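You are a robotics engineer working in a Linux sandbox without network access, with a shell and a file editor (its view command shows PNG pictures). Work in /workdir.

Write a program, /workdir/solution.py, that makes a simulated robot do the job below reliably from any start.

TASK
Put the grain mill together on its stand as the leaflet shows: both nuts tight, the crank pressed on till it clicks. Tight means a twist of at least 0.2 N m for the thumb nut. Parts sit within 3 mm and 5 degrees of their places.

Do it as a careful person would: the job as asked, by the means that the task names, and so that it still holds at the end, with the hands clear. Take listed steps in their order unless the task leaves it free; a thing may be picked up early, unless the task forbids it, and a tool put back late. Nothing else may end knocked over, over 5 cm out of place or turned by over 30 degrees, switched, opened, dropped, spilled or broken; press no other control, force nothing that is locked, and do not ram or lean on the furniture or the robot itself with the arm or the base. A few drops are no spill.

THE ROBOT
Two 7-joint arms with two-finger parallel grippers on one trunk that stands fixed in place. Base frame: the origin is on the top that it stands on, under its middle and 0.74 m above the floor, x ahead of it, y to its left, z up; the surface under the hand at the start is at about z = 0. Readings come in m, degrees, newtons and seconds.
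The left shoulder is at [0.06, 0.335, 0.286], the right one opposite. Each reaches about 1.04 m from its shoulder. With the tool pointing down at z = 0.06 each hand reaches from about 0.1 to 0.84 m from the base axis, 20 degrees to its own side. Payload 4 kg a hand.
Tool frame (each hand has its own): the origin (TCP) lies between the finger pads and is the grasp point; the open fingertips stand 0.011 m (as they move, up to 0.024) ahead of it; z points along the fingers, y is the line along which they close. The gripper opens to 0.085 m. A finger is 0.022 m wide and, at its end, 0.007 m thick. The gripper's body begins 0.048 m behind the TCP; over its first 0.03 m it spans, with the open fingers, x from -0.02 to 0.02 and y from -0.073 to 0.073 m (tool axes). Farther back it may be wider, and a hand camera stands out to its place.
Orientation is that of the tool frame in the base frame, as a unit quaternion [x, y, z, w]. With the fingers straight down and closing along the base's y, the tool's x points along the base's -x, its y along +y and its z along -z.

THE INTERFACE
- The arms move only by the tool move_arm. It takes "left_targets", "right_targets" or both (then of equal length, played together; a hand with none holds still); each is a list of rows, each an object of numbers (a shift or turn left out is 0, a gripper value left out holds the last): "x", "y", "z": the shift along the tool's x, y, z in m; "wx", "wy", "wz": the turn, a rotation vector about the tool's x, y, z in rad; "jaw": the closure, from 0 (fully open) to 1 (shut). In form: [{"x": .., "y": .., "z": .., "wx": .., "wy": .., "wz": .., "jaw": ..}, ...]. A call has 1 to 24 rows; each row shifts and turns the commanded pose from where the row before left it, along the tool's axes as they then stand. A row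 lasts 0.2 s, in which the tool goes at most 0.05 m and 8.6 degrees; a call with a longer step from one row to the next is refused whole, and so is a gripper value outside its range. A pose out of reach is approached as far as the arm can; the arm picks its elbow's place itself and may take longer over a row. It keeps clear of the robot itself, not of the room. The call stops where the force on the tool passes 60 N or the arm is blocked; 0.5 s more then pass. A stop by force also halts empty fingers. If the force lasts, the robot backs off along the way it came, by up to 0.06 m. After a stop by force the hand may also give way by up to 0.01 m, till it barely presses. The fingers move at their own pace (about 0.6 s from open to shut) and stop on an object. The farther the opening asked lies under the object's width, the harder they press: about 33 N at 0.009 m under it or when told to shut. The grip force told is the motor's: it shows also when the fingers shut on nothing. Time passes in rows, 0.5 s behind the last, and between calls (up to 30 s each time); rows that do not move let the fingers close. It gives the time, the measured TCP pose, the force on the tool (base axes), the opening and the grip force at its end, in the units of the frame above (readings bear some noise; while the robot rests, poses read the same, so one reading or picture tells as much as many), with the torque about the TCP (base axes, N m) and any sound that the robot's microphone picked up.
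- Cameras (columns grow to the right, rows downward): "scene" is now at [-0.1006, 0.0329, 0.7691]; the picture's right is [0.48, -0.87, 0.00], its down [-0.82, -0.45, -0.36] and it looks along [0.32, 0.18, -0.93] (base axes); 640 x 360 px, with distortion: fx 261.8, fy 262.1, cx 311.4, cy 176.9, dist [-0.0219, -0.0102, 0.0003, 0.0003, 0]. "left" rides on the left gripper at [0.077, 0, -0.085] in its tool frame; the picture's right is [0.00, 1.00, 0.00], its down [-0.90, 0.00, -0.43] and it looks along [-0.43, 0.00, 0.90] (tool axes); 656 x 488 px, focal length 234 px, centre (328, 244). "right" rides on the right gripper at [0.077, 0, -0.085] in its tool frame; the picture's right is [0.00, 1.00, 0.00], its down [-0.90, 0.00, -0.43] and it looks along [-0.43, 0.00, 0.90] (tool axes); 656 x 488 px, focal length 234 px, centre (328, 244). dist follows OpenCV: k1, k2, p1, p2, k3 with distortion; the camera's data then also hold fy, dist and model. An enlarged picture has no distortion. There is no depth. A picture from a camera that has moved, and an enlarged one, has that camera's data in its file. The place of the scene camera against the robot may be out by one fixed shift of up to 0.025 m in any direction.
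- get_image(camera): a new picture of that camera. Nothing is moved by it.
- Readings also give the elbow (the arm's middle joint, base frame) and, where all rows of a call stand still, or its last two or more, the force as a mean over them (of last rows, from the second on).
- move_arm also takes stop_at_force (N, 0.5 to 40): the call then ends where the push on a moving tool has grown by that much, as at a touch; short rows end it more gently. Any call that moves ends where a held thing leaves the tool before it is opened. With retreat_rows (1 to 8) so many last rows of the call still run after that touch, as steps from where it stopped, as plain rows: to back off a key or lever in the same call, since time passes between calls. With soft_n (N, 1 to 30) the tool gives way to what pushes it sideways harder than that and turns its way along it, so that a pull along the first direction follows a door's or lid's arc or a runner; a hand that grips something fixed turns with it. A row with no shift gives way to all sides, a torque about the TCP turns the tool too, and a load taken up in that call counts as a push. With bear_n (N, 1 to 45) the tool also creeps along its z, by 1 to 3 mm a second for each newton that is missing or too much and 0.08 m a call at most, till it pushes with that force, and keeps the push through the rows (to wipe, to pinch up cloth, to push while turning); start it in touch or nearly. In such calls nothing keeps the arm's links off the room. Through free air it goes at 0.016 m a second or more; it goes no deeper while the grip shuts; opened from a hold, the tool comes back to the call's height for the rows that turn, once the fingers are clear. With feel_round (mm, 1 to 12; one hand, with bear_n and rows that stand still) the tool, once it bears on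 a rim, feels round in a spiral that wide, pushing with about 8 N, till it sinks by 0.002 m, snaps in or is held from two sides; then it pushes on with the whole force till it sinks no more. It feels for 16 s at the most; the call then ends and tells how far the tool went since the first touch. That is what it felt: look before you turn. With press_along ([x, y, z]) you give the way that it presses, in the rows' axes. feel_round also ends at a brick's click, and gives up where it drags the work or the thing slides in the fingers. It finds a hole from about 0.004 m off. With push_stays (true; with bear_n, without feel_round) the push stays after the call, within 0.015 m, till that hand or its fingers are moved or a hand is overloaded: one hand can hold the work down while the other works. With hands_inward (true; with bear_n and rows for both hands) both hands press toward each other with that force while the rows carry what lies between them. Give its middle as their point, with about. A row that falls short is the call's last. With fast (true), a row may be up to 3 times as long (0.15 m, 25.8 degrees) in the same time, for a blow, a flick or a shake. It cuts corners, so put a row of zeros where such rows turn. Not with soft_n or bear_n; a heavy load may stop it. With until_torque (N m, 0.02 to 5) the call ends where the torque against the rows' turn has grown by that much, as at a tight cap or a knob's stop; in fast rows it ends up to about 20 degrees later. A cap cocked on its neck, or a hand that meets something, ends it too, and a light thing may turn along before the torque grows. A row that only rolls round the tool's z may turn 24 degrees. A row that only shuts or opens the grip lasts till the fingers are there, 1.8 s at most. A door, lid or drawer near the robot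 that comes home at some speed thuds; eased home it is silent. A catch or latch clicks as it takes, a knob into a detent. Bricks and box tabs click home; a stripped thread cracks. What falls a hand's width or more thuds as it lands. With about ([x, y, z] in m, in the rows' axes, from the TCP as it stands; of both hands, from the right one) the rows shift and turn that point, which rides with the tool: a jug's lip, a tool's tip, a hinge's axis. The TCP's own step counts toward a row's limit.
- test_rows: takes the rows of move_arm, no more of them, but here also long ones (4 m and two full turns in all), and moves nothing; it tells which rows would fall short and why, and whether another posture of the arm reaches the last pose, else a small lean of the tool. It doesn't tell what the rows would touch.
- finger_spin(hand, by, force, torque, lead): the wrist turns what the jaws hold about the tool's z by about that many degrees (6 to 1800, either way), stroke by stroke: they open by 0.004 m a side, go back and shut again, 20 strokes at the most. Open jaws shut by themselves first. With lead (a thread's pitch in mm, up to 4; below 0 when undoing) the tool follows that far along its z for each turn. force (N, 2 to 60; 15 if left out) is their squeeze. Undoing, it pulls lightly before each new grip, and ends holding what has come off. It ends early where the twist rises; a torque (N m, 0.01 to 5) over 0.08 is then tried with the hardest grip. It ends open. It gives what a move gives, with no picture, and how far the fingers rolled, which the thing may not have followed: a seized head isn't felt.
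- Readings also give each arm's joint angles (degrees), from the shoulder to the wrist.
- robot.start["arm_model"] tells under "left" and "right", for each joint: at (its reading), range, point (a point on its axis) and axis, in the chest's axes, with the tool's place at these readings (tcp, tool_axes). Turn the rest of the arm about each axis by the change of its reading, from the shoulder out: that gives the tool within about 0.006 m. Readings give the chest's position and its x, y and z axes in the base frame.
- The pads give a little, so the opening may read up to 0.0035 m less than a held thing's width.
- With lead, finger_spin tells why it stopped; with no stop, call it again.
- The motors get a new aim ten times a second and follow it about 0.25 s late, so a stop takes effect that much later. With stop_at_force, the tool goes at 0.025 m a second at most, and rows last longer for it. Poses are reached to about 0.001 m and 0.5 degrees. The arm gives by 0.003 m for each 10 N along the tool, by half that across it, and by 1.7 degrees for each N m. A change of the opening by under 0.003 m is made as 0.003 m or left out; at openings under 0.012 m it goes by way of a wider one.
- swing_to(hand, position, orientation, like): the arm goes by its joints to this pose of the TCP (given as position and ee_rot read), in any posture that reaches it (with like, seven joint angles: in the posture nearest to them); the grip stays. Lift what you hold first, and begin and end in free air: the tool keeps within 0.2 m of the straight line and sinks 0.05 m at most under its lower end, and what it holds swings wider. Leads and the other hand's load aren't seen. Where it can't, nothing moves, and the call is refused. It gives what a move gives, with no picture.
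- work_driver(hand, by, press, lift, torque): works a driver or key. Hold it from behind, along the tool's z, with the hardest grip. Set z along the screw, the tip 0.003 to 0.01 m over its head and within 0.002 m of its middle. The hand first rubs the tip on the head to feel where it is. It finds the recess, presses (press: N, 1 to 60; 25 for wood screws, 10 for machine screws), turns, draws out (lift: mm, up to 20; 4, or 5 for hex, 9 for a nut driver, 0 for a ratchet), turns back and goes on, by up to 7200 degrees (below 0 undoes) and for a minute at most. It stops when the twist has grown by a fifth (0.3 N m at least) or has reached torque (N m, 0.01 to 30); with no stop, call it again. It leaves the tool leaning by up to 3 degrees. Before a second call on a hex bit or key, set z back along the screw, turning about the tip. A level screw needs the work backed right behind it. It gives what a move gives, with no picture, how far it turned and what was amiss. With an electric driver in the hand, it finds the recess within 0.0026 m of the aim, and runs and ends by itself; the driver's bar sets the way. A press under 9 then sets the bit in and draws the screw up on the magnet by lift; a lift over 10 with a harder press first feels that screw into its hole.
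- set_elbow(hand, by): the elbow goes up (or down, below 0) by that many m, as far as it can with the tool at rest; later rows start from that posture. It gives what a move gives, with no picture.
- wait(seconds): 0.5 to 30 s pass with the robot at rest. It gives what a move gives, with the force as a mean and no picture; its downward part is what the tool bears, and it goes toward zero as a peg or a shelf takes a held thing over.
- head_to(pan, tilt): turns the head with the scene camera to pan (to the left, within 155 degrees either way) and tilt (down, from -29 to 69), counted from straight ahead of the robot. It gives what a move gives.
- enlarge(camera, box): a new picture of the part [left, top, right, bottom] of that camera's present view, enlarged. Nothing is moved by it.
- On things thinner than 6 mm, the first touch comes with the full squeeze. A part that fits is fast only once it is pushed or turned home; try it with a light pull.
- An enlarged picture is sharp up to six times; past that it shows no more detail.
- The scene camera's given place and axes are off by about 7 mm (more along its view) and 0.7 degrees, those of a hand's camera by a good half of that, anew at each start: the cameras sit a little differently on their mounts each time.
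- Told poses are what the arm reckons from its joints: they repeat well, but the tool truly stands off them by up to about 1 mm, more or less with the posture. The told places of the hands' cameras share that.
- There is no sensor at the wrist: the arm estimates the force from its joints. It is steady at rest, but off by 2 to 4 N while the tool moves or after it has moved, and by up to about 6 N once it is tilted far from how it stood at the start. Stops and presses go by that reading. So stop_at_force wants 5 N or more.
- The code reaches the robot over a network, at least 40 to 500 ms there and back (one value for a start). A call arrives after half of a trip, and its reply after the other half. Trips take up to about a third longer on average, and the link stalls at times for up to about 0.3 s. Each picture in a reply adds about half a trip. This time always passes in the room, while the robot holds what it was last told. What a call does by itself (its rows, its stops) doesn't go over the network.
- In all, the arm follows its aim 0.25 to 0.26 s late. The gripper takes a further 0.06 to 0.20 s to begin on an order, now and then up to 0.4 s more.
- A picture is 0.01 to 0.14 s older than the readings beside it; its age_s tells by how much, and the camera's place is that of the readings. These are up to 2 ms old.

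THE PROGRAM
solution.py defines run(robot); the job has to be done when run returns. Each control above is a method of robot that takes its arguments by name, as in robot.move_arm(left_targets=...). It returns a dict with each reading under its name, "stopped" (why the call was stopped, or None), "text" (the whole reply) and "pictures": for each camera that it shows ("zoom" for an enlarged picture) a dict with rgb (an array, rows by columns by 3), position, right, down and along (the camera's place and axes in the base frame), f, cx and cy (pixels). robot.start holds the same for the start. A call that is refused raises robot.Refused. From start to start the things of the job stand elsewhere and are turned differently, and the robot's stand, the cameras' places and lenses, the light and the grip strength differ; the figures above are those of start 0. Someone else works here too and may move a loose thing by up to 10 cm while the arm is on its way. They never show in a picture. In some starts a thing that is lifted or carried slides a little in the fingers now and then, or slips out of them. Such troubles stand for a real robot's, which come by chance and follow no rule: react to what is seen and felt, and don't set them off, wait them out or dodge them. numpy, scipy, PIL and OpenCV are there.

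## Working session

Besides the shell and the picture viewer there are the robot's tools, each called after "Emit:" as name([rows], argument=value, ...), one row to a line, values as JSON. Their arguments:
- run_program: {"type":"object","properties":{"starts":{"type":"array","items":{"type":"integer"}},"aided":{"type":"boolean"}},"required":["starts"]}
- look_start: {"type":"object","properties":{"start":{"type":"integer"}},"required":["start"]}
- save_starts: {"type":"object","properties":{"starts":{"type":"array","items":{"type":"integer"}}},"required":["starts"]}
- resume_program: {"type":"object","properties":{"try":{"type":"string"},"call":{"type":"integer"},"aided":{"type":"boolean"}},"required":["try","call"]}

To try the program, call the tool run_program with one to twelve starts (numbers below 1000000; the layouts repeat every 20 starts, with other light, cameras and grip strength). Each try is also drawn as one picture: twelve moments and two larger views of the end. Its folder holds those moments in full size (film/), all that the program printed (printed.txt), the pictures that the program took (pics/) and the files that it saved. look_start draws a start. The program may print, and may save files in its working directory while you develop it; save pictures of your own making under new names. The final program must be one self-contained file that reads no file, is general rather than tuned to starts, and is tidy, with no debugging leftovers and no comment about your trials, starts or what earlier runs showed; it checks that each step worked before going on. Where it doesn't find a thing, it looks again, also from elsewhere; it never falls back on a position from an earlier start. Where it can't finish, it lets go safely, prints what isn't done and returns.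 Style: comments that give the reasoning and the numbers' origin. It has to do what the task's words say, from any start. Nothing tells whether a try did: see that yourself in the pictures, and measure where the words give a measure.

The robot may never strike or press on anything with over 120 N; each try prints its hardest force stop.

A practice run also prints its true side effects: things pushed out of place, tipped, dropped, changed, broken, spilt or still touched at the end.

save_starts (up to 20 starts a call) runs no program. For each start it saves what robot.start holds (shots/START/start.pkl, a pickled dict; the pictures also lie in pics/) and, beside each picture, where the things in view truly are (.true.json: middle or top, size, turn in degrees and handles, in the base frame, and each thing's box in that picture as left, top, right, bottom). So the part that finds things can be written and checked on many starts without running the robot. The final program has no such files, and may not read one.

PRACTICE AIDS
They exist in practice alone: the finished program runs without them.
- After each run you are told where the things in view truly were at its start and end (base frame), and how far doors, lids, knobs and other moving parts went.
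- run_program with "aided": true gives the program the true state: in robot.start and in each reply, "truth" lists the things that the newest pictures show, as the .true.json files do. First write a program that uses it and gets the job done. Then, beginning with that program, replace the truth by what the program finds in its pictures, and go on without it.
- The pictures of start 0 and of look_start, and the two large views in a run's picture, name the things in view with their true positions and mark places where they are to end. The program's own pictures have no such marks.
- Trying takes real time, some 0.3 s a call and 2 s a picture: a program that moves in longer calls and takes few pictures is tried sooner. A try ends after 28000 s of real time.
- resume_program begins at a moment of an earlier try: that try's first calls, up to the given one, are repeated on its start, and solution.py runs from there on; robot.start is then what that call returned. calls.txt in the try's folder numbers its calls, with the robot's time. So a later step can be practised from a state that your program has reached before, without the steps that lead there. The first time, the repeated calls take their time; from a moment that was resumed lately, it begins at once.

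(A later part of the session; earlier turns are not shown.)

```bash
cd /workdir; tail -5 runs/016_start0/printed.txt | cut -c1-300; tail -3 runs/016_start0/dev.txt | cut -c1-200; echo; grep -v "moved:" runs/016_start2/dev.txt | sed -n '/== flour/,/== right thumb/p' | cut -c13-175
```

```text
[ 58   202]  identify left thumb nut (array([ 244.1, -125.2,    7. ]), 0)
[ 58   202]  identify right thumb nut (array([477.4,  28.4,   7. ]), 0)
[ 58   202]  identify spacer (array([244.1,  24.1,   4.5]), 0)

== flour bin
 route right tilt 0 pick 0.6 place 3.5 
   judge [-0.3 -0.3  0.3] [0.  0.  0.8] 0.38 v001  err [0.9 1.9 0.2] lean 0.0 true 0 yaw 177
   judge [-0.4 -0.1 -0.3] [ 0.   0.  -0.1] 0.38 v002  err [ 0.6  1.8 -0.1] lean 0.0 true 0 yaw 177
 taken, opening 60.0
   fit gauge [ 1.8 -0.6 -1.6] [-0.  -1.4 -0.3] 0.57 v003  err [-0.8 -0.5 -2. ] lean 1.3 true 0 yaw -90
   fit gauge [ 1.2 -0.5 -1. ] [0. 0. 0.] 0.49 v004  err [-0.8 -0.4 -1.2] lean 0.2 true 0 yaw -90
   fit gauge [0.8 0.1 0. ] [-0.  -1.7 -0.2] 0.52 v005  err [-1.  -0.2 -1.9] lean 1.6 true 0 yaw -90
   fit gauge [0.  0.5 0.7] [0.  0.  0.6] 0.46 v006  err [-1.1  0.  -0.9] lean 0.2 true 0 yaw -90
   fit sight_stand [-0.  0.  0.] [-0. -0.  0.] 0.00 v007 
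   stop: stopped in row 11 (right hand): the force on the tool changed by as much as | F [-0.8  0.1  0. ] z 54.5 {'truth': [{'name': 'flour bin', 'centre': [0.37, 
== lower bush
 route right tilt 0 pick 0.6 place 1.5 
   judge [-0.7 -0.1  0.1] [0. 0. 0.] 0.74 v008  err [-0.   0.1  0.1] lean 0.0 true 0 yaw 121
   judge [ 0.9  0.2 -0.3] [0. 0. 0.] 0.47 v009  err [ 0.9  0.2 -0.2] lean 0.0 true 0 yaw 121
 taken, opening 23.7
   fit gauge [ 0.  -0.3 -0.3] [ 0.6 -0.4 -0. ] 0.47 v010  err [ 0.3  0.3 -0.9] lean 0.8 true 0 yaw 161
   fit gauge [-0.1 -0.5 -0.5] [ 0. -0. -0.] 0.46 v011  err [ 0.2  0.3 -1.1] lean 0.3 true 0 yaw 161
   fit gauge [-0.3 -0.4  0.1] [-1.6  0.9  0. ] 0.50 v012  err [ 0.5  0.5 -0.6] lean 1.8 true 0 yaw 161
   fit gauge [-0.2 -0.2 -0.3] [ 0. -0. -0.] 0.44 v013  err [ 0.4  0.5 -1. ] lean 0.3 true 0 yaw 161
   fit sight_stand [ 0.4 -0.5 -0.5] [-0.   0.  -0.1] 0.77 v014 
 lowered to 3.0
   stop: stopped in row 10 (right hand): it sank and bears again, or is held from tw | F [ 1.3 -0.1  0. ] z 101.1 {'the right tool went since the first touch': [-0
 pressed (20,) {'feel_round': 3} z 101.1 [ 1.3 -0.1  0. ]
== spindle
 route left tilt 15 pick 0.5 place 0.8 
   judge [-0.8  1.9 -0.3] [0.  0.  0.4] 0.63 v015 
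   fit spot [-0.   0.2 -0. ] [ 0.2  0.  -0. ] 0.74 v016  err [ 0.6  2.  -0.4] lean 0.2 true 0 yaw -81
   judge [-0.3 -0.2 -0.7] [ 0.  0. -0.] 0.54 v017 
   fit spot [ 0.   0.1 -0. ] [ 0.1  0.  -0. ] 0.63 v018  err [ 0.4  1.8 -1.1] lean 0.1 true 0 yaw -81
 taken, opening 9.9
   fit gauge [1.4 0.9 0.6] [-0.  -0.1 -0. ] 0.68 v019  err [ 0.6  1.  -0.6] lean 0.1 true 0 yaw -20
   fit gauge [1.5 1.  1.2] [0. 0. 0.] 0.67 v020  err [0.7 1.  0. ] lean 0.1 true 0 yaw -20
   fit gauge [-0.  -0.2 -1.2] [-0.  -0.2 -0. ] 0.55 v021  err [ 0.1  0.7 -0.9] lean 0.2 true 0 yaw -20
   fit gauge [ 0.1 -0.2 -0.2] [ 0. -0. -0.] 0.53 v022  err [0.4 0.8 0.1] lean 0.1 true 0 yaw -20
   fit sight_stand [-0.2  0.2 -0.3] [ 0. -0.  0.] 0.70 v023 
   stop: stopped in row 7 (left hand): the force on the tool changed by as much as w | F [-0.9 -0.7  1.4] z 207.5 {'truth': [{'name': 'flour bin', 'centre': [0.37,
 lowered to 1.9
== spacer
 route right tilt 45 pick 1.4 place 2.3 
   judge [-0.4 -0.8  0.1] [0. 0. 0.] 0.61 v024  err [ 0.7 -1.  -0.4] lean 0.0 true 0 yaw -144
   judge [ 0.5 -0.5  0.3] [0. 0. 0.] 0.56 v025  err [ 1.1 -1.5 -0.1] lean 0.0 true 0 yaw -144
 taken, opening 20.0
   fit gauge [-0.7 -0.4  1.8] [ 0.  -1.8  0. ] 0.60 v026  err [ 1.2 -0.7  1.8] lean 1.8 true 0 yaw -84
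   fit gauge [-1.  -0.4  2.4] [ 0.  0. -0.] 0.60 v027  err [ 1.  -0.7  2.4] lean 0.2 true 0 yaw -84
   fit gauge [ 0.5  0.1 -0.4] [ 0.  -1.8  0. ] 0.62 v028  err [ 1.2 -0.1  2.1] lean 1.8 true 0 yaw -84
   fit gauge [0.2 0.1 0. ] [-0.  0.  0.] 0.60 v029  err [ 1.1 -0.1  2.6] lean 0.2 true 0 yaw -84
   fit sight_stand [ 0.7 -1.1  0.1] [ 0. -0.  0.] 0.63 v030 
   fit sight_guide [-0.1  0.1  0.3] [ 1.5 -0.9 -0. ] 0.71 v031  err [ 1.8  0.2 -1.5] lean 1.7 true 2 yaw -19
   stop: stopped in row 5 (right hand): the force on the tool changed by as much as  | F [0.6 1.  1.6] z 117.3 {'truth': [{'name': 'flour bin', 'centre': [0.37, 0.
 lowered to 4.6
 pressed (20,) {'feel_round': 3} z 115.7 [-1.   0.2  8.7]
== cone burr
 route right tilt 45 pick 0.9 place 1.5 
   judge [-1. -1.  0.] [0. 0. 0.] 0.37 v032  err [0.7 1.  0. ] lean 0.0 true 0 yaw -100
   judge [-0.3 -0.2  0.1] [0. 0. 0.] 0.35 v033  err [0.4 0.8 0.1] lean 0.0 true 0 yaw -100
 taken, opening 33.6
   REFUSED swing_to it found no way there; nothing moved {'position': [0.369, 0.151, 0.285], 'like': [79.263, 30.03, 0.0, 87.61, 50.88, 63.554, -103.619], 'orienta
   fit gauge [ 0.4 -0.   2.1] [ 0.   0.2 -0. ] 0.55 v034  err [ 1.  -0.4  2.5] lean 0.3 true 0 yaw 120
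   fit gauge [ 0.4 -0.1  2.1] [-0. -0.  0.] 0.56 v035  err [ 1.  -0.5  2.5] lean 0.2 true 0 yaw 120
   fit gauge [0.8 0.  2.9] [-0. -1.  0.] 0.40 v036  err [ 1.3 -0.4  5.4] lean 1.1 true 0 yaw 120
   fit gauge [0.3 0.3 4.6] [ 0. -0. -0.] 0.41 v037  err [ 1.  -0.1  7. ] lean 0.2 true 0 yaw 120
   fit sight_stand [ 0.8 -1.1 -0.3] [ 0. -0.  0.] 0.66 v038 
   fit sight_guide [-0.1 -0.1  0.2] [-0.1  0.3  0. ] 0.84 v039  err [ 1.5 -0.2 -0. ] lean 0.3 true 0 yaw -13
   stop: stopped in row 5 (right hand): the force on the tool changed by as much as  | F [-0.9  0.7  1.3] z 123.6 {'truth': [{'name': 'flour bin', 'centre': [0.37,
 lowered to 6.9
 pressed (20,) {'feel_round': 3} z 122.2 [ 0.5 -1.   6.1]
== burr housing
 route right tilt 45 pick 0.9 place 2.3 
   judge [ 0.1  0.  -0.5] [0. 0. 0.] 0.70 v040  err [ 0.7  0.7 -0.6] lean 0.0 true 0 yaw 25
   judge [-0.7  0.2 -0.3] [0. 0. 0.] 0.64 v041  err [ 0.   0.9 -0.9] lean 0.0 true 0 yaw 25
 taken, opening 59.6
   REFUSED swing_to it found no way there; nothing moved {'position': [0.365, 0.151, 0.296], 'like': [79.727, 29.267, 0.0, 86.703, 50.175, 64.935, -102.479], 'orie
   fit gauge [ 0.3 -0.2  0.2] [-0.   0.3 -0. ] 0.64 v042  err [ 1.5  0.1 -0.9] lean 0.5 true 0 yaw -85
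   fit gauge [ 0.5 -0.2  0.2] [-0. -0. -0.] 0.63 v043  err [ 1.6  0.1 -0.9] lean 0.3 true 0 yaw -85
   fit gauge [ 0.1 -0.3 -0. ] [ 0.  -0.2 -0. ] 0.57 v044  err [ 1.7 -0.1 -0.4] lean 0.3 true 0 yaw -85
   fit gauge [-0.  -0.3  0. ] [ 0. -0.  0.] 0.57 v045  err [ 1.7 -0.1 -0.4] lean 0.1 true 0 yaw -85
   fit sight_stand [ 1.  -1.1 -0.2] [ 0. -0.  0.] 0.78 v046 
 lowered to -0.7
== ring burr
 route right tilt 45 pick 1.6 place 2.3 
   judge [-1.3  0.5 -0.7] [0. 0. 0.] 0.72 v047  err [-0.7  0.2 -0.7] lean 0.0 true 0 yaw 15
   judge [-0.6 -0.6 -0.2] [0. 0. 0.] 0.64 v048  err [-1.3 -0.5 -1. ] lean 0.0 true 0 yaw 15
 taken, opening 50.8
   REFUSED swing_to it found no way there; nothing moved {'position': [0.368, 0.151, 0.296], 'like': [79.309, 29.387, 0.0, 86.631, 50.263, 64.616, -102.255], 'orie
   fit gauge [ 0.5 -0.3  0.5] [-0.   0.3  0. ] 0.77 v049  err [ 1.5 -0.5 -0.2] lean 0.3 true 0 yaw -155
   fit gauge [ 0.6 -0.3  0.5] [-0.  0.  0.] 0.77 v050  err [ 1.5 -0.5 -0.2] lean 0.1 true 0 yaw -155
   fit gauge [0.2 0.  0.3] [-0.   0.2  0. ] 0.71 v051  err [ 1.8 -0.  -0.7] lean 0.2 true 0 yaw -155
   fit gauge [0.3 0.  0.2] [-0. -0. -0.] 0.71 v052  err [ 1.8 -0.  -0.8] lean 0.0 true 0 yaw -155
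   fit sight_stand [ 0.9 -1.2  0.2] [ 0. -0.  0.] 0.88 v053 
 lowered to -0.5
== hopper
 route left tilt 30 pick 1.6 place 2.3 
   judge [ 0.   0.3 -1.8] [0. 0. 0.] 0.70 v054  err [ 0.3  1.1 -2.1] lean 0.0 true 0 yaw 81
   judge [-0.  -0.5  0. ] [0. 0. 0.] 0.64 v055  err [ 0.3  0.6 -2.1] lean 0.0 true 0 yaw 81
 taken, opening 2.3
   fit gauge [-0.7 -0.7 -0.8] [-0.  0.  0.] 0.50 v056  err [-0.3  1.1 -3.1] lean 0.1 true 1 yaw 3
   fit gauge [-0.7 -0.7 -0.8] [-0. -0. -0.] 0.50 v057  err [-0.3  1.1 -3.1] lean 0.1 true 1 yaw 3
   fit gauge [ 0.3 -0.2  0.1] [-0.1  0.1  0. ] 0.61 v058  err [-0.   1.4 -2.3] lean 0.1 true 1 yaw 3
   fit gauge [ 0.3 -0.1  0.1] [-0.  0. -0.] 0.61 v059  err [-0.1  1.5 -2.3] lean 0.1 true 1 yaw 3
   fit sight_stand [ 0.4 -0.3  0.4] [ 0.  -0.   0.2] 0.63 v060 
 lowered to -2.6
== bridge
 route left tilt 0 pick 0.6 place 1.5 
   judge [-0.9 -1.  -0.6] [ 0.   0.  -0.1] 0.69 v061  err [ 0.3  0.9 -0.6] lean 0.0 true 0 yaw -120
   judge [-0.  -0.4 -0.7] [ 0.  0. -0.] 0.72 v062  err [ 0.3  0.6 -1.3] lean 0.0 true 0 yaw -120
 taken, opening 26.0
   fit gauge [0.3 1.7 0.8] [0.1 0.  0.1] 0.70 v063  err [ 0.6  1.3 -0.5] lean 0.3 true 0 yaw 90
   fit gauge [0.3 1.7 0.9] [-0.  -0.   0.1] 0.70 v064  err [ 0.6  1.2 -0.4] lean 0.3 true 0 yaw 90
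   fit gauge [ 0.3 -0.  -0.1] [ 0.5 -0.  -0.2] 0.70 v065  err [ 0.5  1.3 -0.9] lean 0.6 true 0 yaw 90
   fit gauge [ 0.2 -0.1 -0.1] [ 0.   0.  -0.1] 0.69 v066  err [ 0.5  1.3 -0.9] lean 0.2 true 0 yaw 90
   fit sight_stand [ 0.1  0.5 -0.2] [-0.  0. -0.] 0.76 v067 
   fit sight_guide [-0.  0.  0.] [-0. -0. -0.] 0.93 v068 
 lowered to -1.1
== left thumb nut
 route right tilt 0 pick 0.6 place 1.5 
   judge [-0.2  0.2 -0. ] [0. 0. 0.] 0.62 v069  err [ 0.3  0.1 -0.1] lean 0.0 true 0 yaw -44
   judge [ 0.2  0.8 -0.7] [0. 0. 0.] 0.35 v070  err [ 0.4  0.9 -0.7] lean 0.0 true 0 yaw -44
 taken, opening 25.5
   fit gauge [-0.3 -0.9 -0.5] [ 0.5 -0.3 -0. ] 0.40 v071  err [ 0.7 -0.4 -1.3] lean 0.5 true 0 yaw -54
   fit gauge [-0.5 -1.2 -0.8] [-0.  0.  0.] 0.38 v072  err [ 0.5 -0.6 -1.7] lean 0.1 true 0 yaw -54
   fit gauge [0.2 0.5 0.2] [ 0.5 -0.3 -0. ] 0.40 v073  err [ 0.9 -0.3 -1.3] lean 0.5 true 0 yaw -54
   fit gauge [-0.   0.2 -0.1] [-0.  0. -0.] 0.39 v074  err [ 0.7 -0.6 -1.6] lean 0.1 true 0 yaw -54
   fit sight_stand [ 0.4 -0.5  0.7] [ 0.  -0.   0.1] 0.68 v075 
   fit sight_guide [-0.1  0.   0. ] [ 0. -0. -0.] 0.79 v076 
   stop: stopped in row 7 (right hand): the force on the tool changed by as much as  | F [-1.7  0.5  0. ] z 201.9 {'truth': [{'name': 'flour bin', 'centre': [0.37,
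 lowered to 3.8
   stop: the twist at the wrist rose to the torque asked for | F [-0.3  2.5 -1.5] z 197.8 {'fingers rolled': 478.0, 'strokes': 7, 'truth': [{'name': 'flour bin', '
== right thumb nut
```

```bash
cd /workdir && free -m | head -2; f(){ sed -e "s/{'truth.*//" -e "s/, 'truth.*//" -e "s/stopped in row//" -e "s/the force on the tool changed by as much as/force/" | cut -c1-5,13-165; }; sed -n '/== right thumb/,$p' runs/016_start2/dev.txt | f | head -12; echo ---3; sed -n '/== bridge/,$p' runs/016_start3/dev.txt | grep -v "gauge.*\[.*\] \[ *-\?0\. \+-\?0\. " | f | head -75
```

```text
               total        used        free      shared  buff/cache   available
Mem:            3984         275        3804          13          56        3708
[407 == right thumb nut
[407  route left tilt 0 pick 1.5 place 0.8 
[413    judge [-1.   0.9 -0.1] [0. 0. 0.] 0.57 v077  err [ 0.3  1.6 -0.1] lean 0.0 true 0 yaw -36
[416    judge [ 0.3 -0.3 -0.5] [0. 0. 0.] 0.24 v078  err [ 0.6  1.3 -0.6] lean 0.0 true 0 yaw -36
[417  search right thumb nut
[425  identify right thumb nut (array([403.5, 281.4,   7. ]), 0)
[425 MISHAP in take the right thumb nut wasn't where it had been seen
[425  route left tilt 0 pick 1.5 place 0.8 
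[430    judge [-1.3  0.2 -0.1] [0. 0. 0.] 0.59 v079  err [ 0.2  1.6 -0.1] lean 0.0 true 0 yaw -36
[433    judge [ 0.4 -0.3 -0.5] [0. 0. 0.] 0.24 v080  err [ 0.6  1.3 -0.6] lean 0.0 true 0 yaw -36
[434  search right thumb nut
[442  identify right thumb nut (array([403.5, 281.5,   7. ]), 0)
---3
[334 == bridge
[334  route left tilt 0 pick 1.5 place 1.3 
[339    judge [-1.2  1.   0.6] [0. 0. 0.] 0.81 v061  err [-2.1  2.2  0.7] lean 0.0 true 0 yaw -90
[342    judge [ 0.6 -2.8  0.7] [ 0.   0.  -0.1] 0.78 v062  err [-1.5 -0.6  1.3] lean 0.0 true 0 yaw -90
[349  taken, opening 26.0
[353    fit gauge [-1.  -0.1 -0.2] [ 0.6 -0.   0.3] 0.85 v063  err [-2.   0.1  1.8] lean 0.7 true 0 yaw -90
[357    fit gauge [-0.  -0.2  0.3] [ 0.6 -0.   0.1] 0.84 v065  err [-1.7 -0.9  1.6] lean 0.7 true 0 yaw -90
[358    fit sight_stand [-1.6  0.3  1.7] [ 0.  -0.   0.1] 0.55 v067 
[359    fit sight_guide [ 0.3 -1.6  0. ] [-0.  0.  0.] 0.54 v068 
[363      moved: off goal [-0.   0.4 -0.2] F [0.5 1.5 0.7] 
[364      moved: off goal [-0.1 -1.3  4.2] F [-0.8 -0.4  9. ] 
[364  lowered to 1.2
[367 == left thumb nut
[367  route right tilt 0 pick 0.9 place 1.0 
[373    judge [ 0.2 -2.6 -0.1] [0. 0. 0.] 0.56 v069  err [ 1.2  1.  -0.1] lean 0.0 true 0 yaw 8
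[376    judge [ 0.1  0.1 -0.7] [0. 0. 0.] 0.33 v070  err [ 1.3  1.1 -0.7] lean 0.0 true 0 yaw 8
[383  taken, opening 25.5
[387    fit gauge [-1.3 -2.7 -3. ] [-1.2  1.   0. ] 0.29 v071  err [ 0.2 -1.1 -3.9] lean 1.5 true 0 yaw -2
[391    fit gauge [ 0.3  0.  -0.2] [ 2.6 -2.2 -0. ] 0.33 v073  err [-0.1 -0.7 -3.5] lean 3.4 true 0 yaw -2
[392    fit sight_stand [ 1.2 -0.  -0.8] [ 0.  -0.   0.1] 0.45 v075 
[393    fit sight_guide [ 0.6 -0.6  0.1] [-0.  0. -0.] 0.45 v076 
[396      moved: off goal [0.1 0.4 2.1] F [-0.1 -0.2  4.9] 
[397    stop:  6 (right hand): force  | F [0.2 0.  0.2] z 210.5 
[397      moved: off goal [ 1.   0.  13.3] F [0.2 0.  0.2] STOP
[397  lowered to 10.3
[398    stop: the grip shut on nothing | F [-1.   0.4  0.6] z 207.9 {'heard': 'thud', 'fingers rolled': 190.0, 'strokes': 2
[401 == right thumb nut
[401  route right tilt 0 pick 0.8 place 0.8 
[406    judge [ 0.4 -1.9 -0.1] [0. 0. 0.] 0.55 v077  err [ 0.9  0.5 -0.1] lean 0.0 true 0 yaw 49
[409    judge [ 0.2  0.4 -0.5] [0. 0. 0.] 0.29 v078  err [ 1.1  0.9 -0.6] lean 0.0 true 0 yaw 49
[415  taken, opening 25.5
[419    fit gauge [-0.5 -1.6 -3.4] [ 2.4 -2.   0. ] 0.38 v079  err [ 0.5 -0.5 -3.9] lean 3.4 true 0 yaw 30
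[423    fit gauge [0.7 0.6 0.3] [ 2.5 -2.1  0. ] 0.37 v081  err [ 0.4 -1.  -4.4] lean 3.5 true 0 yaw 30
[424    fit sight_stand [ 1.7 -0.5 -0.1] [ 0.  -0.   0.1] 0.64 v083 
[425    fit sight_guide [0.1 0.2 0. ] [-0.  0.  0.] 0.68 v084 
[428      moved: off goal [ 0.1 -0.1  1.2] F [-0.2 -0.9  5. ] 
[429    stop:  5 (right hand): force  | F [ 0.8 -0.8  1.2] z 211.0 
[429      moved: off goal [ 0.3  0.2 12.1] F [ 0.8 -0.8  1.2] STOP
[429  lowered to 9.0
[430    stop: the grip shut on nothing | F [-0.5 -0.3  1.8] z 210.6 {'fingers rolled': 220.0, 'strokes': 2
[433 == upper bush
[433  route left tilt 15 pick 0.9 place 1.4 
[439    judge [-4.1  4.   0.2] [0. 0. 0.] 0.67 v085  err [-3.9  3.7  0.2] lean 0.0 true 0 yaw -177
[442    judge [-0.1 -3.5  2. ] [0. 0. 0.] 0.49 v086  err [-4.   0.2  2.2] lean 0.0 true 0 yaw -177
[449  taken, opening 23.5
[453    fit gauge [ 0.4 -0.4 -0.2] [-0.6 -0.7 -0. ] 0.46 v087  err [-1.1  0.1  2.6] lean 0.7 true 0 yaw -137
[457    fit gauge [-0.5  0.4 -0.2] [1.  1.2 0. ] 0.50 v089  err [-1.4  0.   3.1] lean 1.7 true 0 yaw -137
[458    fit sight_stand [-2.3  0.3  1.1] [-0.   0.  -0.1] 0.57 v091 
[459    fit sight_guide [ 0.1  0.2 -0. ] [ 0.6 -0.3 -0. ] 0.34 v092  err [-1.3  0.1  1.2] lean 0.7 true 2 yaw -64
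[463    stop:  6 (left hand): force w | F [0.5 2.  0.2] z 240.4 
[463      moved: off goal [ 0.8 -0.5  8.3] F [0.5 2.  0.2] STOP
[463  lowered to 44.3
[464  pressed (20,) {'feel_round': 3} z 198.1 [-4.5  2.7 12.2]
[467 == setting ring
[467  route right tilt 0 pick 0.9 place 1.4 
[473    judge [ 0.7 -0.6  0. ] [0. 0. 0.] 0.42 v093  err [0.8 1.3 0. ] lean 0.0 true 0 yaw 27
[476    judge [-0.1 -0.4 -0.8] [0. 0. 0.] 0.24 v094  err [ 0.6  0.9 -0.8] lean 0.0 true 0 yaw 27
[477  search setting ring
[486  identify setting ring (array([134.9,  45.4,   5. ]), 0)
[486 MISHAP in take the setting ring wasn't where it had been seen
[486  route right tilt 0 pick 0.9 place 1.4 
[492    judge [0.  1.1 0. ] [0. 0. 0.] 0.43 v095  err [1.  1.5 0. ] lean 0.0 true 0 yaw 27
[495    judge [-0.4 -0.7 -0.7] [0. 0. 0.] 0.24 v096  err [ 0.6  0.8 -0.7] lean 0.0 true 0 yaw 27
[496  search setting ring
[505  identify setting ring (array([135. ,  45.6,   5. ]), 0)
[505 MISHAP in take the setting ring wasn't where it had been seen
[505  route right tilt 0 pick 0.9 place 1.4 
[511    judge [-0.1  1.2  0. ] [0. 0. 0.] 0.44 v097  err [0.9 1.8 0. ] lean 0.0 true 0 yaw 27
[514    judge [-0.5 -0.7 -0.5] [0. 0. 0.] 0.22 v098  err [ 0.5  1.1 -0.5] lean 0.0 true 0 yaw 27
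[515  search setting ring
[524  identify setting ring (array([135.2,  45.5,   5. ]), 0)
[524 MISHAP in take the setting ring wasn't where it had been seen
[524  route right tilt 0 pick 0.9 place 1.4 
[530    judge [-0.2  0.5 -0. ] [0. 0. 0.] 0.43 v099  err [1. 1. 0.] lean 0.0 true 0 yaw 27
[533    judge [-0.6  0.1 -0.8] [0. 0. 0.] 0.24 v100  err [ 0.4  1.1 -0.8] lean 0.0 true 0 yaw 27
```

```bash
cd /workdir && f(){ sed -e "s/{'truth.*//" -e "s/, 'truth.*//" -e "s/stopped in row//" -e "s/the force on the tool changed by as much as/force/" | cut -c1-5,13-165; }; echo ---4; sed -n '/== flour/,$p' runs/016_start4/dev.txt | f | head -20; echo ---6; sed -n '/== lower bush/,/== spacer/p' runs/016_start6/dev.txt | f | head -50; echo ---5; grep -B3 -A4 "left the tool" runs/016_start5/dev.txt | f
```

```text
---4
[ 58 == flour bin
[ 58  route right tilt 15 pick 0.6 place 1.5 
[ 64    judge [ 1.4 -1.5 -0.1] [ 0.   0.  -0.3] 0.40 v001  err [ 1.  -1.1 -0.3] lean 0.0 true 0 yaw 7
[ 67    judge [-0.2 -0.2  0.6] [0. 0. 0.] 0.44 v002  err [ 0.7 -1.3  0.4] lean 0.0 true 0 yaw 7
[ 74  taken, opening 59.8
[ 78    fit gauge [ 0.9  0.3 -0.8] [ 0.  -2.6  0.4] 0.55 v003  err [-1.   0.4 -1.9] lean 2.5 true 0 yaw -89
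[ 78    fit gauge [ 0.3  0.3 -0.2] [0.  0.  0.4] 0.46 v004  err [-0.6  0.4 -0.8] lean 0.1 true 0 yaw -89
[ 82    fit gauge [-1.6 -0.3  1.2] [ 0.   1.7 -0.6] 0.49 v005  err [-1.3 -0.5 -1.2] lean 1.5 true 4 yaw -91
[ 82    fit gauge [-0.6 -0.2  1.8] [ 0.   0.  -0.8] 0.40 v006  err [-0.9 -0.4 -0.9] lean 0.2 true 4 yaw -91
[ 83    fit sight_stand [ 1.4 -0.5 -1. ] [0.  0.  0.1] 0.72 v007 
[ 86    stop:  3 (right hand): force  | F [-0.4 -0.7  1.8] z 71.6 
[ 86      moved: off goal [-55.7   2.7  11.4] F [-0.4 -0.7  1.8] STOP
[ 86 MISHAP in slide_in the bin caught in its slot
---6
[ 97 == lower bush
[ 97  route left tilt 0 pick 0.8 place 1.3 
[104    judge [1.3 0.4 0.2] [0. 0. 0.] 0.70 v008  err [ 1.7 -0.1  0.2] lean 0.0 true 0 yaw 17
[107    judge [ 0.1 -0.  -0.1] [0. 0. 0.] 0.40 v009  err [ 1.7 -0.1  0.1] lean 0.0 true 0 yaw 17
[114  taken, opening 24.0
[118    fit gauge [0.7 1.2 0.5] [-0.5 -0.6  0. ] 0.53 v010  err [ 1.5 -0.3 -0.5] lean 0.8 true 0 yaw 18
[118    fit gauge [0.5 1.3 0.4] [ 0. -0.  0.] 0.50 v011  err [ 1.4 -0.3 -0.6] lean 0.1 true 0 yaw 18
[123    fit gauge [-0.3  0.2  0.3] [ 0.  0. -0.] 0.54 v012  err [ 1.3 -0.4 -0. ] lean 0.1 true 0 yaw 18
[123    fit gauge [-0.3  0.2  0.3] [-0.  0. -0.] 0.54 v013  err [ 1.3 -0.4 -0. ] lean 0.1 true 0 yaw 18
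[124    fit sight_stand [ 1.   0.2 -0.4] [-0.  0.  0.] 0.65 v014 
[128      moved: off goal [ 0.1 -0.5  1.5] F [-1.5 -1.8  3. ] 
[129    stop:  4 (left hand): force w | F [-1.  -2.7 -0.4] z 102.8 
[129      moved: off goal [ 0.5 -0.4  6.6] F [-1.  -2.7 -0.4] STOP
[129  lowered to 3.6
[130    stop:  10 (left hand): it sank and bears again, or is held from two | F [-0.6 -2.7  0.7] z 100.4 {'the left tool went since the first touch': [-0.0021
[130  pressed (20,) {'feel_round': 3} z 100.4 [-0.6 -2.7  0.7]
[133 == spindle
[133  route right tilt 0 pick 0.7 place 1.0 
[139    judge [-1.  -0.3 -0.2] [ 0.  0. -0.] 0.56 v015 
[139    fit spot [-0.1 -0.  -0. ] [-0.1  0.2 -0. ] 0.58 v016  err [-1.  -1.1 -0.2] lean 0.2 true 0 yaw -86
[142    judge [ 0.6  0.5 -0.9] [ 0.   0.  -0.1] 0.55 v017 
[142    fit spot [-0.1 -0.1  0. ] [-0.1  0.1  0. ] 0.75 v018  err [-0.5 -0.6 -1.1] lean 0.2 true 0 yaw -86
[149  taken, opening 9.9
[153    fit gauge [-0.3 -0.5  0.8] [-0.  0.  0.] 0.67 v019  err [-0.2 -0.4 -1.3] lean 0.1 true 0 yaw -50
[153    fit gauge [-0.3 -0.5  0.7] [-0.  0.  0.] 0.67 v020  err [-0.2 -0.4 -1.4] lean 0.1 true 0 yaw -50
[158    fit gauge [ 0.   0.1 -0.1] [-0.1  0.1  0. ] 0.62 v021  err [-0.1 -0.6 -1.4] lean 0.1 true 0 yaw -50
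[158    fit gauge [-0.  -0.  -0.5] [-0.  0.  0.] 0.61 v022  err [-0.3 -0.8 -1.8] lean 0.1 true 0 yaw -50
[159    fit sight_stand [-0.6 -0.3 -0.2] [-0.  0.  0.] 0.78 v023 
[163      moved: off goal [-0.5 -0.1 -0.5] F [-1.2  0.8 -0.7] 
[164      moved: off goal [-0.   0.3  3.7] F [-2.8  1.6  7.3] 
[164  lowered to 0.7
[167 == spacer
---5
[165  route right tilt 45 pick 0.9 place 2.4 
[171    judge [-1.4 -1.1  0.1] [0. 0. 0.] 0.59 v024  err [-1.4  0.1 -0.4] lean 0.0 true 0 yaw -137
[174    judge [ 1.1 -0.3  0.3] [0. 0. 0.] 0.64 v025  err [-0.3 -0.2 -0.1] lean 0.0 true 0 yaw -137
[181    stop:  6 (right hand): the held thing left the tool; the commanded  | F [ 0.3  0.5 -0.8] z 204.5 {'heard': 'thud'
[181  search spacer
[191  identify spacer (array([127.7, 112.6,   4.5]), 0)
[191 MISHAP in take the spacer slipped out
[191  route right tilt 45 pick 0.9 place 2.4 
--
[362  route left tilt 0 pick 1.8 place 1.3 
[368    judge [ 0.2  0.5 -0.2] [0.  0.  0.1] 0.77 v063  err [ 0.5  0.8 -0.2] lean 0.0 true 0 yaw -121
[371    judge [ 0.2 -0.3  0.2] [0. 0. 0.] 0.74 v064  err [ 0.7  0.5 -0.1] lean 0.0 true 0 yaw -121
[376    stop:  5 (left hand): the held thing left the tool; the commanded p | F [-0.8 -0.2 -1.8] z 50.0 
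[376  search bridge
[385  identify bridge (array([404.5, 364.6,   4.9]), 0)
[385 MISHAP in take the bridge slipped out
[385  route left tilt 0 pick 1.7 place 1.3 
--
[424    judge [-3.6 -1.  -0. ] [0. 0. 0.] 0.62 v073  err [-2.5 -0.3 -0. ] lean 0.0 true 0 yaw -56
[427    judge [1.7 0.9 0. ] [0. 0. 0.] 0.33 v074  err [-0.8  0.6  0. ] lean 0.0 true 0 yaw -56
[433  taken, opening 25.5
[434    stop: stopped (right hand): the held thing left the tool; the commanded pose is n | F [ 4.1  0.1 -0.5] z 295.5 {'heard': 'thud'
[434    no swing right [379.5 102.1 291.1]
[434  search left thumb nut
[443  identify left thumb nut (array([488.5,  84.7,   7. ]), 0)
[443 MISHAP in screw_on the left thumb nut slipped out
```

```bash
cd /workdir && f(){ sed -e "s/{'truth.*//" -e "s/, 'truth.*//" -e "s/stopped in row//" -e "s/the force on the tool changed by as much as/force/" | cut -c1-5,13-165; }; sed -n '/== spacer/,/== cone/p' runs/016_start6/dev.txt | grep -v judge | f | head -30; grep "^.\{12\}stand" runs/016_start*/dev.txt | cut -c10-200; grep -h "the left tool went" runs/016_start6/dev.txt | sed -e "s/, 'truth.*//" | cut -c100-300; export OMP_NUM_THREADS=1; python3 dev/dumps.py 016_start3 70 71 75 76 92 94; cp /tmp/m.png /tmp/m1.png; python3 dev/dumps.py 016_start2 7p 7 70p 73p 37 29
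```

```text
[167 == spacer
[167  route right tilt 45 pick 0.9 place 2.4 
[182  taken, opening 19.6
[182    REFUSED swing_to it found no way there; nothing moved {'position': [0.37, 0.054, 0.286], 'like': [77.036, 27.801, 0.0, 91.311, 46.721, 74.507, -115.90
[187    fit gauge [ 0.4 -0.5  2.3] [-0.4 -1.1 -0. ] 0.61 v026  err [ 1.2 -0.8  2.5] lean 1.0 true 1 yaw 24
[187    fit gauge [ 0.3 -0.4  2.3] [-0. -0.  0.] 0.61 v027  err [ 1.1 -0.8  2.5] lean 0.3 true 1 yaw 24
[191    fit gauge [-0.2  0.1 -0.1] [-0.8 -2.1 -0. ] 0.62 v028  err [ 0.6 -1.4  3. ] lean 2.0 true 1 yaw 24
[191    fit gauge [-0.5  0.2  0.4] [0. 0. 0.] 0.60 v029  err [ 0.4 -1.3  3.5] lean 0.3 true 1 yaw 24
[192    fit sight_stand [-0.3 -0.6  0.4] [-0.   0.   0.2] 0.74 v030 
[193    fit sight_guide [-1.4  0.4 -0. ] [-0.5  1.3 -0. ] 0.28 v031  err [ 4.8 -1.8 -1.4] lean 1.4 true 3 yaw -50
[197    stop:  6 (right hand): force  | F [-1.7  2.   0.5] z 228.1 
[197      moved: off goal [ 0.1 -0.4  8.4] F [-1.7  2.   0.5] STOP
[197  lowered to 115.4
[198  pressed (20,) {'feel_round': 3} z 226.7 [-1.   1.9  9.2]
[199    stop: None | F [-0.4  1.4 -0.3] z 226.5 {'heard': 'thud'
[201 == cone burr
start2/dev.txt:[ 58   216] stand [380.4 150.9   0.1] 0.06 ['[-4.6 -1.3  0.6] [-0.3 -0.7 -0. ]', '[-0.3  0.8  2.2] [-0.2 -0.2  0. ]']
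start3/dev.txt:[ 58   205] stand [379.3  51.2   0.1] 0.03 ['[-0.1  0.5  9.9] [-0.3 -0.1 -0.5]', '[-0.9  0.4  1.2] [-0.   0.5 -0.1]']
start4/dev.txt:[ 58   203] stand [379.2  50.3   0.6] 0.09 ['[-0.3  2.3 -5.4] [ 0.3  0.1 -0. ]', '[ 0.3 -2.9  2. ] [0.1 0.2 0.1]']
start5/dev.txt:[ 58   205] stand [379.7  50.4   1.2] -0.12 ['[-2.1 -2.   0.7] [ 0.2 -0.1  0.5]', '[ 5.3 -1.3  6.4] [0.1 0.3 0.8]']
start6/dev.txt:[ 58   197] stand [380.9  49.7   0.3] -0.12 ['[1.8 1.9 9.2] [ 0.3 -0.2 -0.1]', '[ 2.  -2.2 -7. ] [ 0.2  0.2 -0.3]']
F [-0.6 -2.7  0.7] z 100.4 {'the left tool went since the first touch': [-0.0021, 0.0014, -0.0025]
```

View /tmp/m1.png

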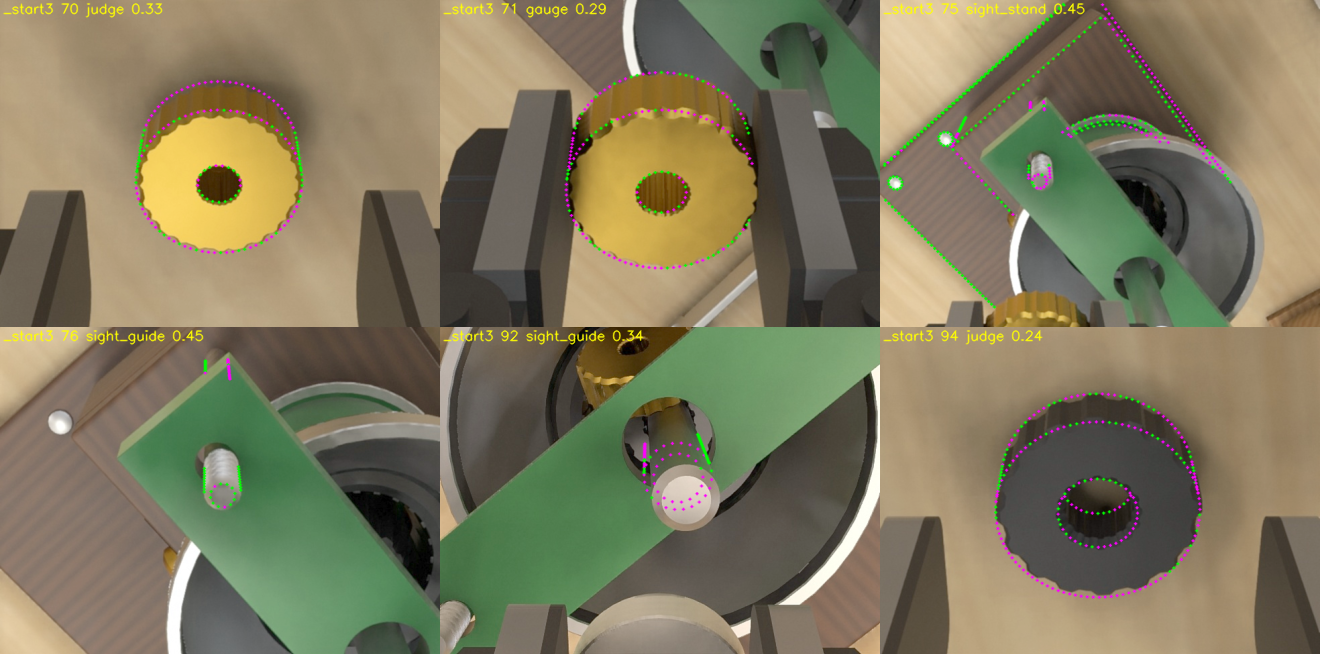

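View /tmp/m.png

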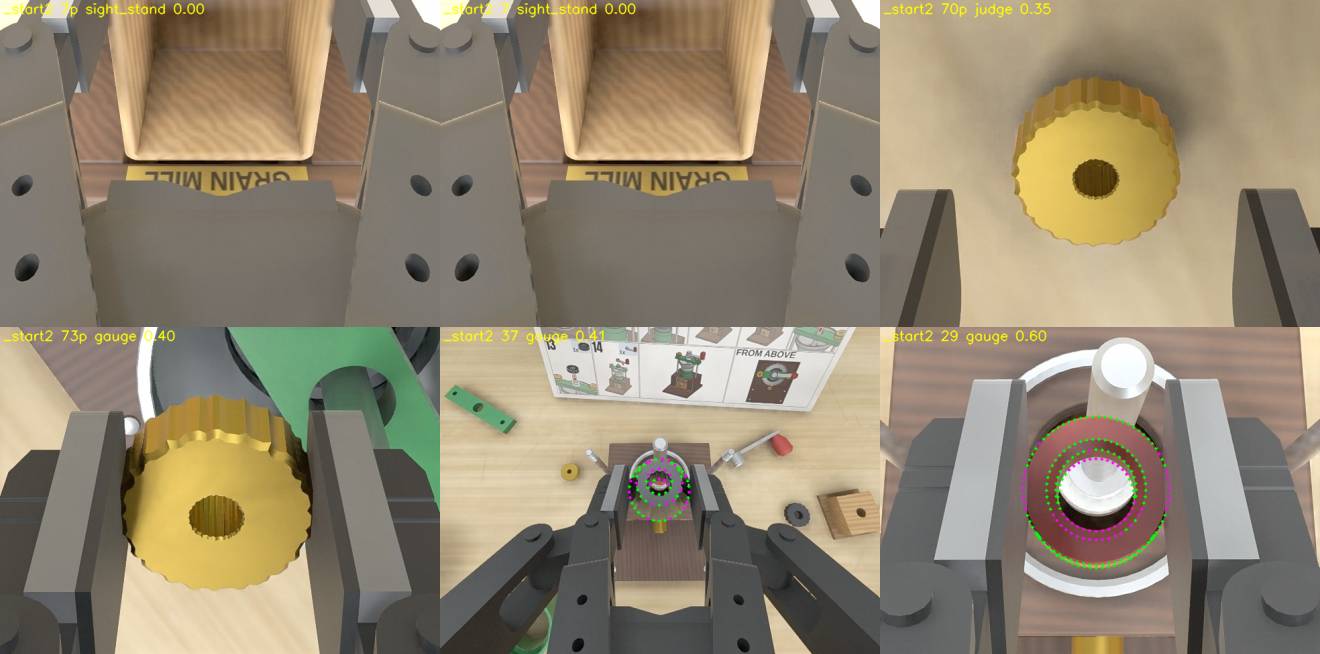

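```bash
cd /workdir && f(){ sed -e "s/{'truth.*//" -e "s/, 'truth.*//" | cut -c1-5,13-165; }; grep -E "==|gauge|lowered" runs/016_start5/dev.txt | grep -v "gauge.*\[.*\] \[ *-\?0\. \+-\?0\. " | f | sed -e 's/fit gauge//' | head -48; ls -l --time-style=full-iso runs/016_start3/state58.bin runs/016_start3/dev.txt runs/016_start3/film.png runs/016_start3/solution.py runs/016_start3/v001.pkl| awk '{print $7,$9}'; ls -l --time-style=full-iso runs/016_start3/pics | awk '{print $7,$9}' | sed -n '2p;$p'; du -sh runs; df -h /workdir | tail -1
```

```text
[ 58 == flour bin
[ 78     [ 1.5 -0.1  0.5] [ 0.  -1.8  0.1] 0.48 v003  err [-1.4  0.  -0.5] lean 2.0 true 1 yaw -89
[ 82     [0.2 0.1 0.2] [-0.  -0.3  0.1] 0.49 v005  err [-1.6 -0.3 -0.1] lean 0.5 true 0 yaw -89
[ 97 == lower bush
[118     [0.2 1.3 0.4] [-0.2 -0.3  0. ] 0.48 v010  err [ 1.4 -0.1  0.5] lean 0.5 true 0 yaw -116
[123     [ 0.2 -0.3  0. ] [-0.4 -0.5  0. ] 0.54 v012  err [ 1.1 -0.3  0.6] lean 0.8 true 0 yaw -116
[129  lowered to 2.5
[133 == spindle
[162  lowered to -0.1
[165 == spacer
[214     [-0.3 -0.4  1.9] [-0.6 -1.6  0. ] 0.60 v028  err [-0.7 -0.7  2.3] lean 1.6 true 0 yaw 76
[218     [ 0.3  0.3 -0.1] [-0.6 -1.5  0. ] 0.64 v030  err [-0.1 -0.2  3.1] lean 1.6 true 0 yaw 76
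[224  lowered to 115.7
[228 == cone burr
[248     [-0.7 -0.3  3.9] [ 0.   0.8 -0. ] 0.57 v036  err [-0.4 -0.9  3.9] lean 1.0 true 0 yaw 34
[252     [-0.3  0.1  0.3] [ 0.   0.8 -0. ] 0.50 v038  err [-0.3 -0.5  2.9] lean 1.1 true 0 yaw 34
[261  lowered to 5.7
[265 == burr housing
[284     [ 0.5 -0.3 -0.2] [0.  0.1 0. ] 0.62 v044  err [ 0.2 -0.3  0. ] lean 0.3 true 0 yaw 51
[289     [ 0.   0.1 -0.1] [-0.  -0.4  0. ] 0.56 v046  err [ 0.4  0.1 -0.1] lean 0.3 true 0 yaw 51
[295  lowered to -0.8
[298 == ring burr
[317     [-0.5 -0.2  0.6] [0.  0.2 0. ] 0.71 v051  err [ 0.  -1.  -0.3] lean 0.4 true 0 yaw -11
[321     [-0.2 -0.   0.2] [ 0.  -0.5  0. ] 0.74 v053  err [ 0.2 -1.   0.6] lean 0.3 true 0 yaw -11
[327  lowered to -0.6
[330 == hopper
[349     [-0.2 -1.2 -0.5] [-1. -0.  0.] 0.50 v058  err [-0.1 -1.6 -1.7] lean 0.8 true 0 yaw 20
[353     [-0.  -1.1 -0.8] [-0.8  0.  -0. ] 0.52 v060  err [-0.6 -1.3 -1.8] lean 0.9 true 0 yaw 20
[359  lowered to -3.1
[362 == bridge
[404     [ 1.2  1.8 -3.8] [ 0.2  0.  -0.1] 0.83 v067  err [ 0.8  0.7 -0.6] lean 0.3 true 0 yaw 90
[408     [-0.3  0.2  0. ] [ 0.4  0.  -0. ] 0.80 v069  err [ 1.   0.4 -0.6] lean 0.5 true 0 yaw 90
[415  lowered to -1.0
[418 == left thumb nut
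19:03:58.629664448 runs/016_start3/dev.txt
00:00:00.000000000 runs/016_start3/film.png
18:47:06.180718015 runs/016_start3/solution.py
18:51:01.829636057 runs/016_start3/state58.bin
18:51:23.057051734 runs/016_start3/v001.pkl
00:00:00.000000000 000_left.json
00:00:00.000000000 630_zoom.png
1.3G	runs
/dev/vda        252G  2.8G   79G   4% /
```

```bash
cd /workdir && cat dev/dv.py | head -60; sed -n 1,30p dev/m_parts.py
```

```text
import glob, json, pickle, sys, os, time
ROOT='/workdir/'
def load_src(upto='99'):
    return ''.join(open(f).read() for f in sorted(glob.glob(ROOT+'src/*.py')) if os.path.basename(f)[:2]<=upto)
exec(compile(load_src(os.environ.get('UPTO','89')),'src','exec'))
np.set_printoptions(precision=4,suppress=True,linewidth=200)
from PIL import Image
def loadpic(path):
    d=json.load(open(path[:-4]+'.json'))
    for k in ('position','right','down','along'): d[k]=np.array(d[k])
    d['rgb']=np.array(Image.open(path).convert('RGB'))
    return d
def overlay(view, things, k=2, gamma=0.7, crop=None):
    im=cv2.resize((255*(view.rgb/255.)**gamma).astype(np.uint8),None,fx=k,fy=k,interpolation=cv2.INTER_CUBIC)
    pts=[]
    for shape,T in things:
        tr=Trace(view,shape,T,2,others=[t for t in things if t[0] is not shape or t[1] is not T],spacing=5)
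        o,w=tr.match()
        for p,oo,ww in zip(tr.at,o,w):
            col=(0,255,0) if abs(oo)<1 and ww>0.3 else (255,0,255)
            cv2.circle(im,tuple(np.round(((p+.5)*k-.5)*4).astype(int)),4,col,-1,cv2.LINE_AA,2)
        pts.append(tr.at)
    if crop:
        p=np.vstack(pts)*k
        if len(p):
            lo=np.maximum(p.min(0)-20,0).astype(int);hi=(p.max(0)+20).astype(int)
            im=im[lo[1]:hi[1],lo[0]:hi[0]]
    return im
def grid(ims,cols,out='/tmp/m.png',cell=None,rot=True,labels=None):
    if cell:
        ims=[cv2.resize(i,None,fx=min(cell[0]/i.shape[1],cell[1]/i.shape[0]),fy=min(cell[0]/i.shape[1],cell[1]/i.shape[0]),interpolation=cv2.INTER_AREA) for i in ims]
    h=max(i.shape[0] for i in ims);w=max(i.shape[1] for i in ims)
    W=np.zeros((h*((len(ims)+cols-1)//cols),w*cols,3),np.uint8)
    for n,i in enumerate(ims):
        i=np.ascontiguousarray(i[::-1,::-1] if rot else i)
        if labels: cv2.putText(i,str(labels[n]),(3,13),0,0.45,(255,255,0),1,cv2.LINE_AA)
        W[n//cols*h:n//cols*h+i.shape[0],n%cols*w:n%cols*w+i.shape[1]]=i
    cv2.imwrite(out,W[...,::-1])

def fit_dims(make, dims, views, Ts, free, cam_prior=(0.001,0.004), reaches=(8,5,3,2,2), groups=None, others=(), verbose=True, T0=None):
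    """free dims + per-view object pose correction (in the camera frame)."""
    dims=dict(dims); corr=[np.zeros(6) for _ in views]
    Ts=[T.copy() for T in Ts]; T0=T0 or [T.copy() for T in Ts]
    groups=list(range(len(views))) if groups is None else groups
    Ts=[Ts[groups.index(g)] for g in groups]
    for reach in reaches:
        sh=make(**dims); data=[]
        for v,T in zip(views,Ts):
            tr=Trace(v,sh,T,reach,others,spacing=5); o,w=tr.match()
            step=5/v.scale(apply(T,sh.middle)); eye=apply(inv(T),v.eye)
            base=sh.edges(eye,step)[0]; D=[]
            for k in free:
                for eps in (1e-5,-1e-5):
                    d2=dict(dims); d2[k]+=eps
                    p=make(**d2).edges(eye,step)[0]
                    if len(p)==len(base): break
                D.append(((p-base)/eps)[tr.keep])
            data.append((tr,o,w,np.array(D).reshape(len(free),len(o),3)))
        nf=len(free); x=np.zeros(nf+6*(max(groups)+1))
        for it in range(6):
exec(open('/workdir/dev/dv.py').read())
import inspect
def hand_cover(w):
    w=w/MM; t=tip_ahead(w*MM)/MM; S=[]
    for s in (-1,1):
        S+= [Block((-11.5,s*(w/2-0.3),t-38),(11.5,s*(w/2+8),t+0.5),'f'),Block((-14,s*(w/2+1),t-70),(14,s*(w/2+33),t-36),'f'),Block((-8,s*w/2,t-40),(8,s*(w/2+14),t-6),'f')]
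    S.append(Block((-20,-73,-100),(20,73,-47),'f'))
    return Shape(*S)
def bush(ro=11.6,rs=8.1,zs=8,ri=5.3,rc=6.8,zc=16.5,h=18,cs=0.8): return Shape(Lathe([(ri,0),(rs-cs,0),(rs,cs),(rs,zs),(ro,zs),(ro,h),(rc,h),(ri,zc)],'w'))
def nut(ro=12.8,rs=6,zs=4,ri=3,h=14): return Shape(Lathe([(ri,0),(rs,0),(rs,zs),(ro,zs),(ro,h),(ri,h)],'w'))
def spacer(ro=9.6,ri=5.3,rc=6.6,zc=7.7,h=9): return Shape(Lathe([(ri,0),(ro,0),(ro,h),(rc,h),(ri,zc)],'w'))
def ring(ro=25.3,ri=19.5,rc=21.5,zc=22,h=24): return Shape(Lathe([(ri,0),(ro,0),(ro,h),(rc,h),(ri,zc)],'w'))
def setr(ro=15.7,ri=5.8,h=10): return Shape(Lathe([(ri,0),(ro,0),(ro,h),(ri,h)],'w'))
def cone(ro=16.3,rt=10.3,ri=5.8,h=26): return Shape(Lathe([(ri,0),(ro,0),(rt,h),(ri,h)],'w'))
def housing(ro=29.7,ri=25.7,rc=27.3,zc=36.4,rl=21.5,zl=26,h=38): return Shape(Lathe([(rl,0),(ro,0),(ro,h),(rc,h),(ri,zc),(ri,zl),(rl,zl)],'w'))
def hopper(ro=44,ri=40.3,zb=38,zi=38,rn=29.8,zn=18,rni=25.8,zni=18,h=46): return Shape(Lathe([(rni,0),(rn,0),(rn,zn),(ro,zb),(ro,h),(ri,h),(ri,zi),(rni,zni)],'w'))
def spindle(r=5,rc=9,z0=16,z1=21,h=134,c=1.5,cb=1): return Shape(Lathe([(0,0),(r-cb,0),(r,cb),(r,z0),(rc,z0),(rc,z1),(r,z1),(r,h-c),(r-c,h),(0,h)],'w'))
def bridge(l=64,w=13,h=10,y=52,r=3.6,rm=8.5):
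    return Shape(Block((-l,-w,0),(l,w,h),'g'),*[Lathe([(rr,h+.01),(rr+.01,h+.01)],'g',at=(x,0,0),rims=[0],walls=False) for x,rr in((-y,r),(0,rm),(y,r))])
def crank(rh=11,hh=18,rs=5.3,b0=1,b1=6,bw=8,bl=81,k=72,kr0=7,kr=12,kz=22,kr2=11,kz2=32,kt=6,h=37,rsc=7):
    return Shape(Lathe([(0,14),(rs,14),(rs,1.5),(rsc,0),(rh,0),(rh,hh),(0,hh)],'s'),Block((8,-bw,b0),(bl,bw,b1),'s'),Lathe([(0,b1),(kr0,b1),(kr,kz),(kr2,kz2),(kt,h),(0,h)],'r',at=(k,0,0),rims=[4]))
def binn(l=42,w=30,h=46,t=4,kr=8,kz=28,kl=16):
    return Shape(Block((-l,-w,0),(l,w,4),'b',rims=lambda x,y,z:z<1),Block((-l,-w,0),(l,-w+t,h),'b',rims=lambda x,y,z:z>h-1 and abs(x)<1 or abs(y)>w-1 and 1<z<h-1),Block((-l,w,0),(l,w-t,h),'b',rims=lambda x,y,z:z>h-1 and abs(x)<1 or abs(y)>w-1 and 1<z<h-1),
      Block((-l,-w,0),(-l+t,w,h),'b',rims=lambda x,y,z:z>h-1 and abs(y)<1),Block((l,-w,0),(l-t,w,h),'b',rims=lambda x,y,z:z>h-1 and abs(y)<1))
ML=twist(np.array([-0.0051,-0.0017,0.0065,-0.0035,0.0011,-0.0035]))
log=pickle.load(open('runs/007_start0/log.pkl','rb')); D={e['tag']:e for e in log}
P3='runs/003_start0/pics/'
J={'bush':(bush,(0.184,-0.13,0),['047'],'right'),'nut':(nut,(0.244,-0.126,0),['023'],'right'),'spacer':(spacer,(0.243,0.024,0),['022','050'],None),'ring':(ring,(0.168,-0.016,0),['049'],'right'),
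'set':(setr,(0.315,-0.223,0),[],'right'),'cone':(cone,(0.466,0.107,0),['031'],None),'housing':(housing,(0.306,0.397,0),['035','040'],'left'),'hopper':(hopper,(0.433,0.307,0),['034','041'],'left'),
'spindle':(spindle,(0.428,-0.196,0.014),['056','057','060','021'],'right'),'bridge':(bridge,(0.296,0.163,0),['024','036'],'left'),'crank':(crank,None,['032','052','061'],'right'),'bin':(binn,(0.149,0.1965,0),['039'],'right')}
```

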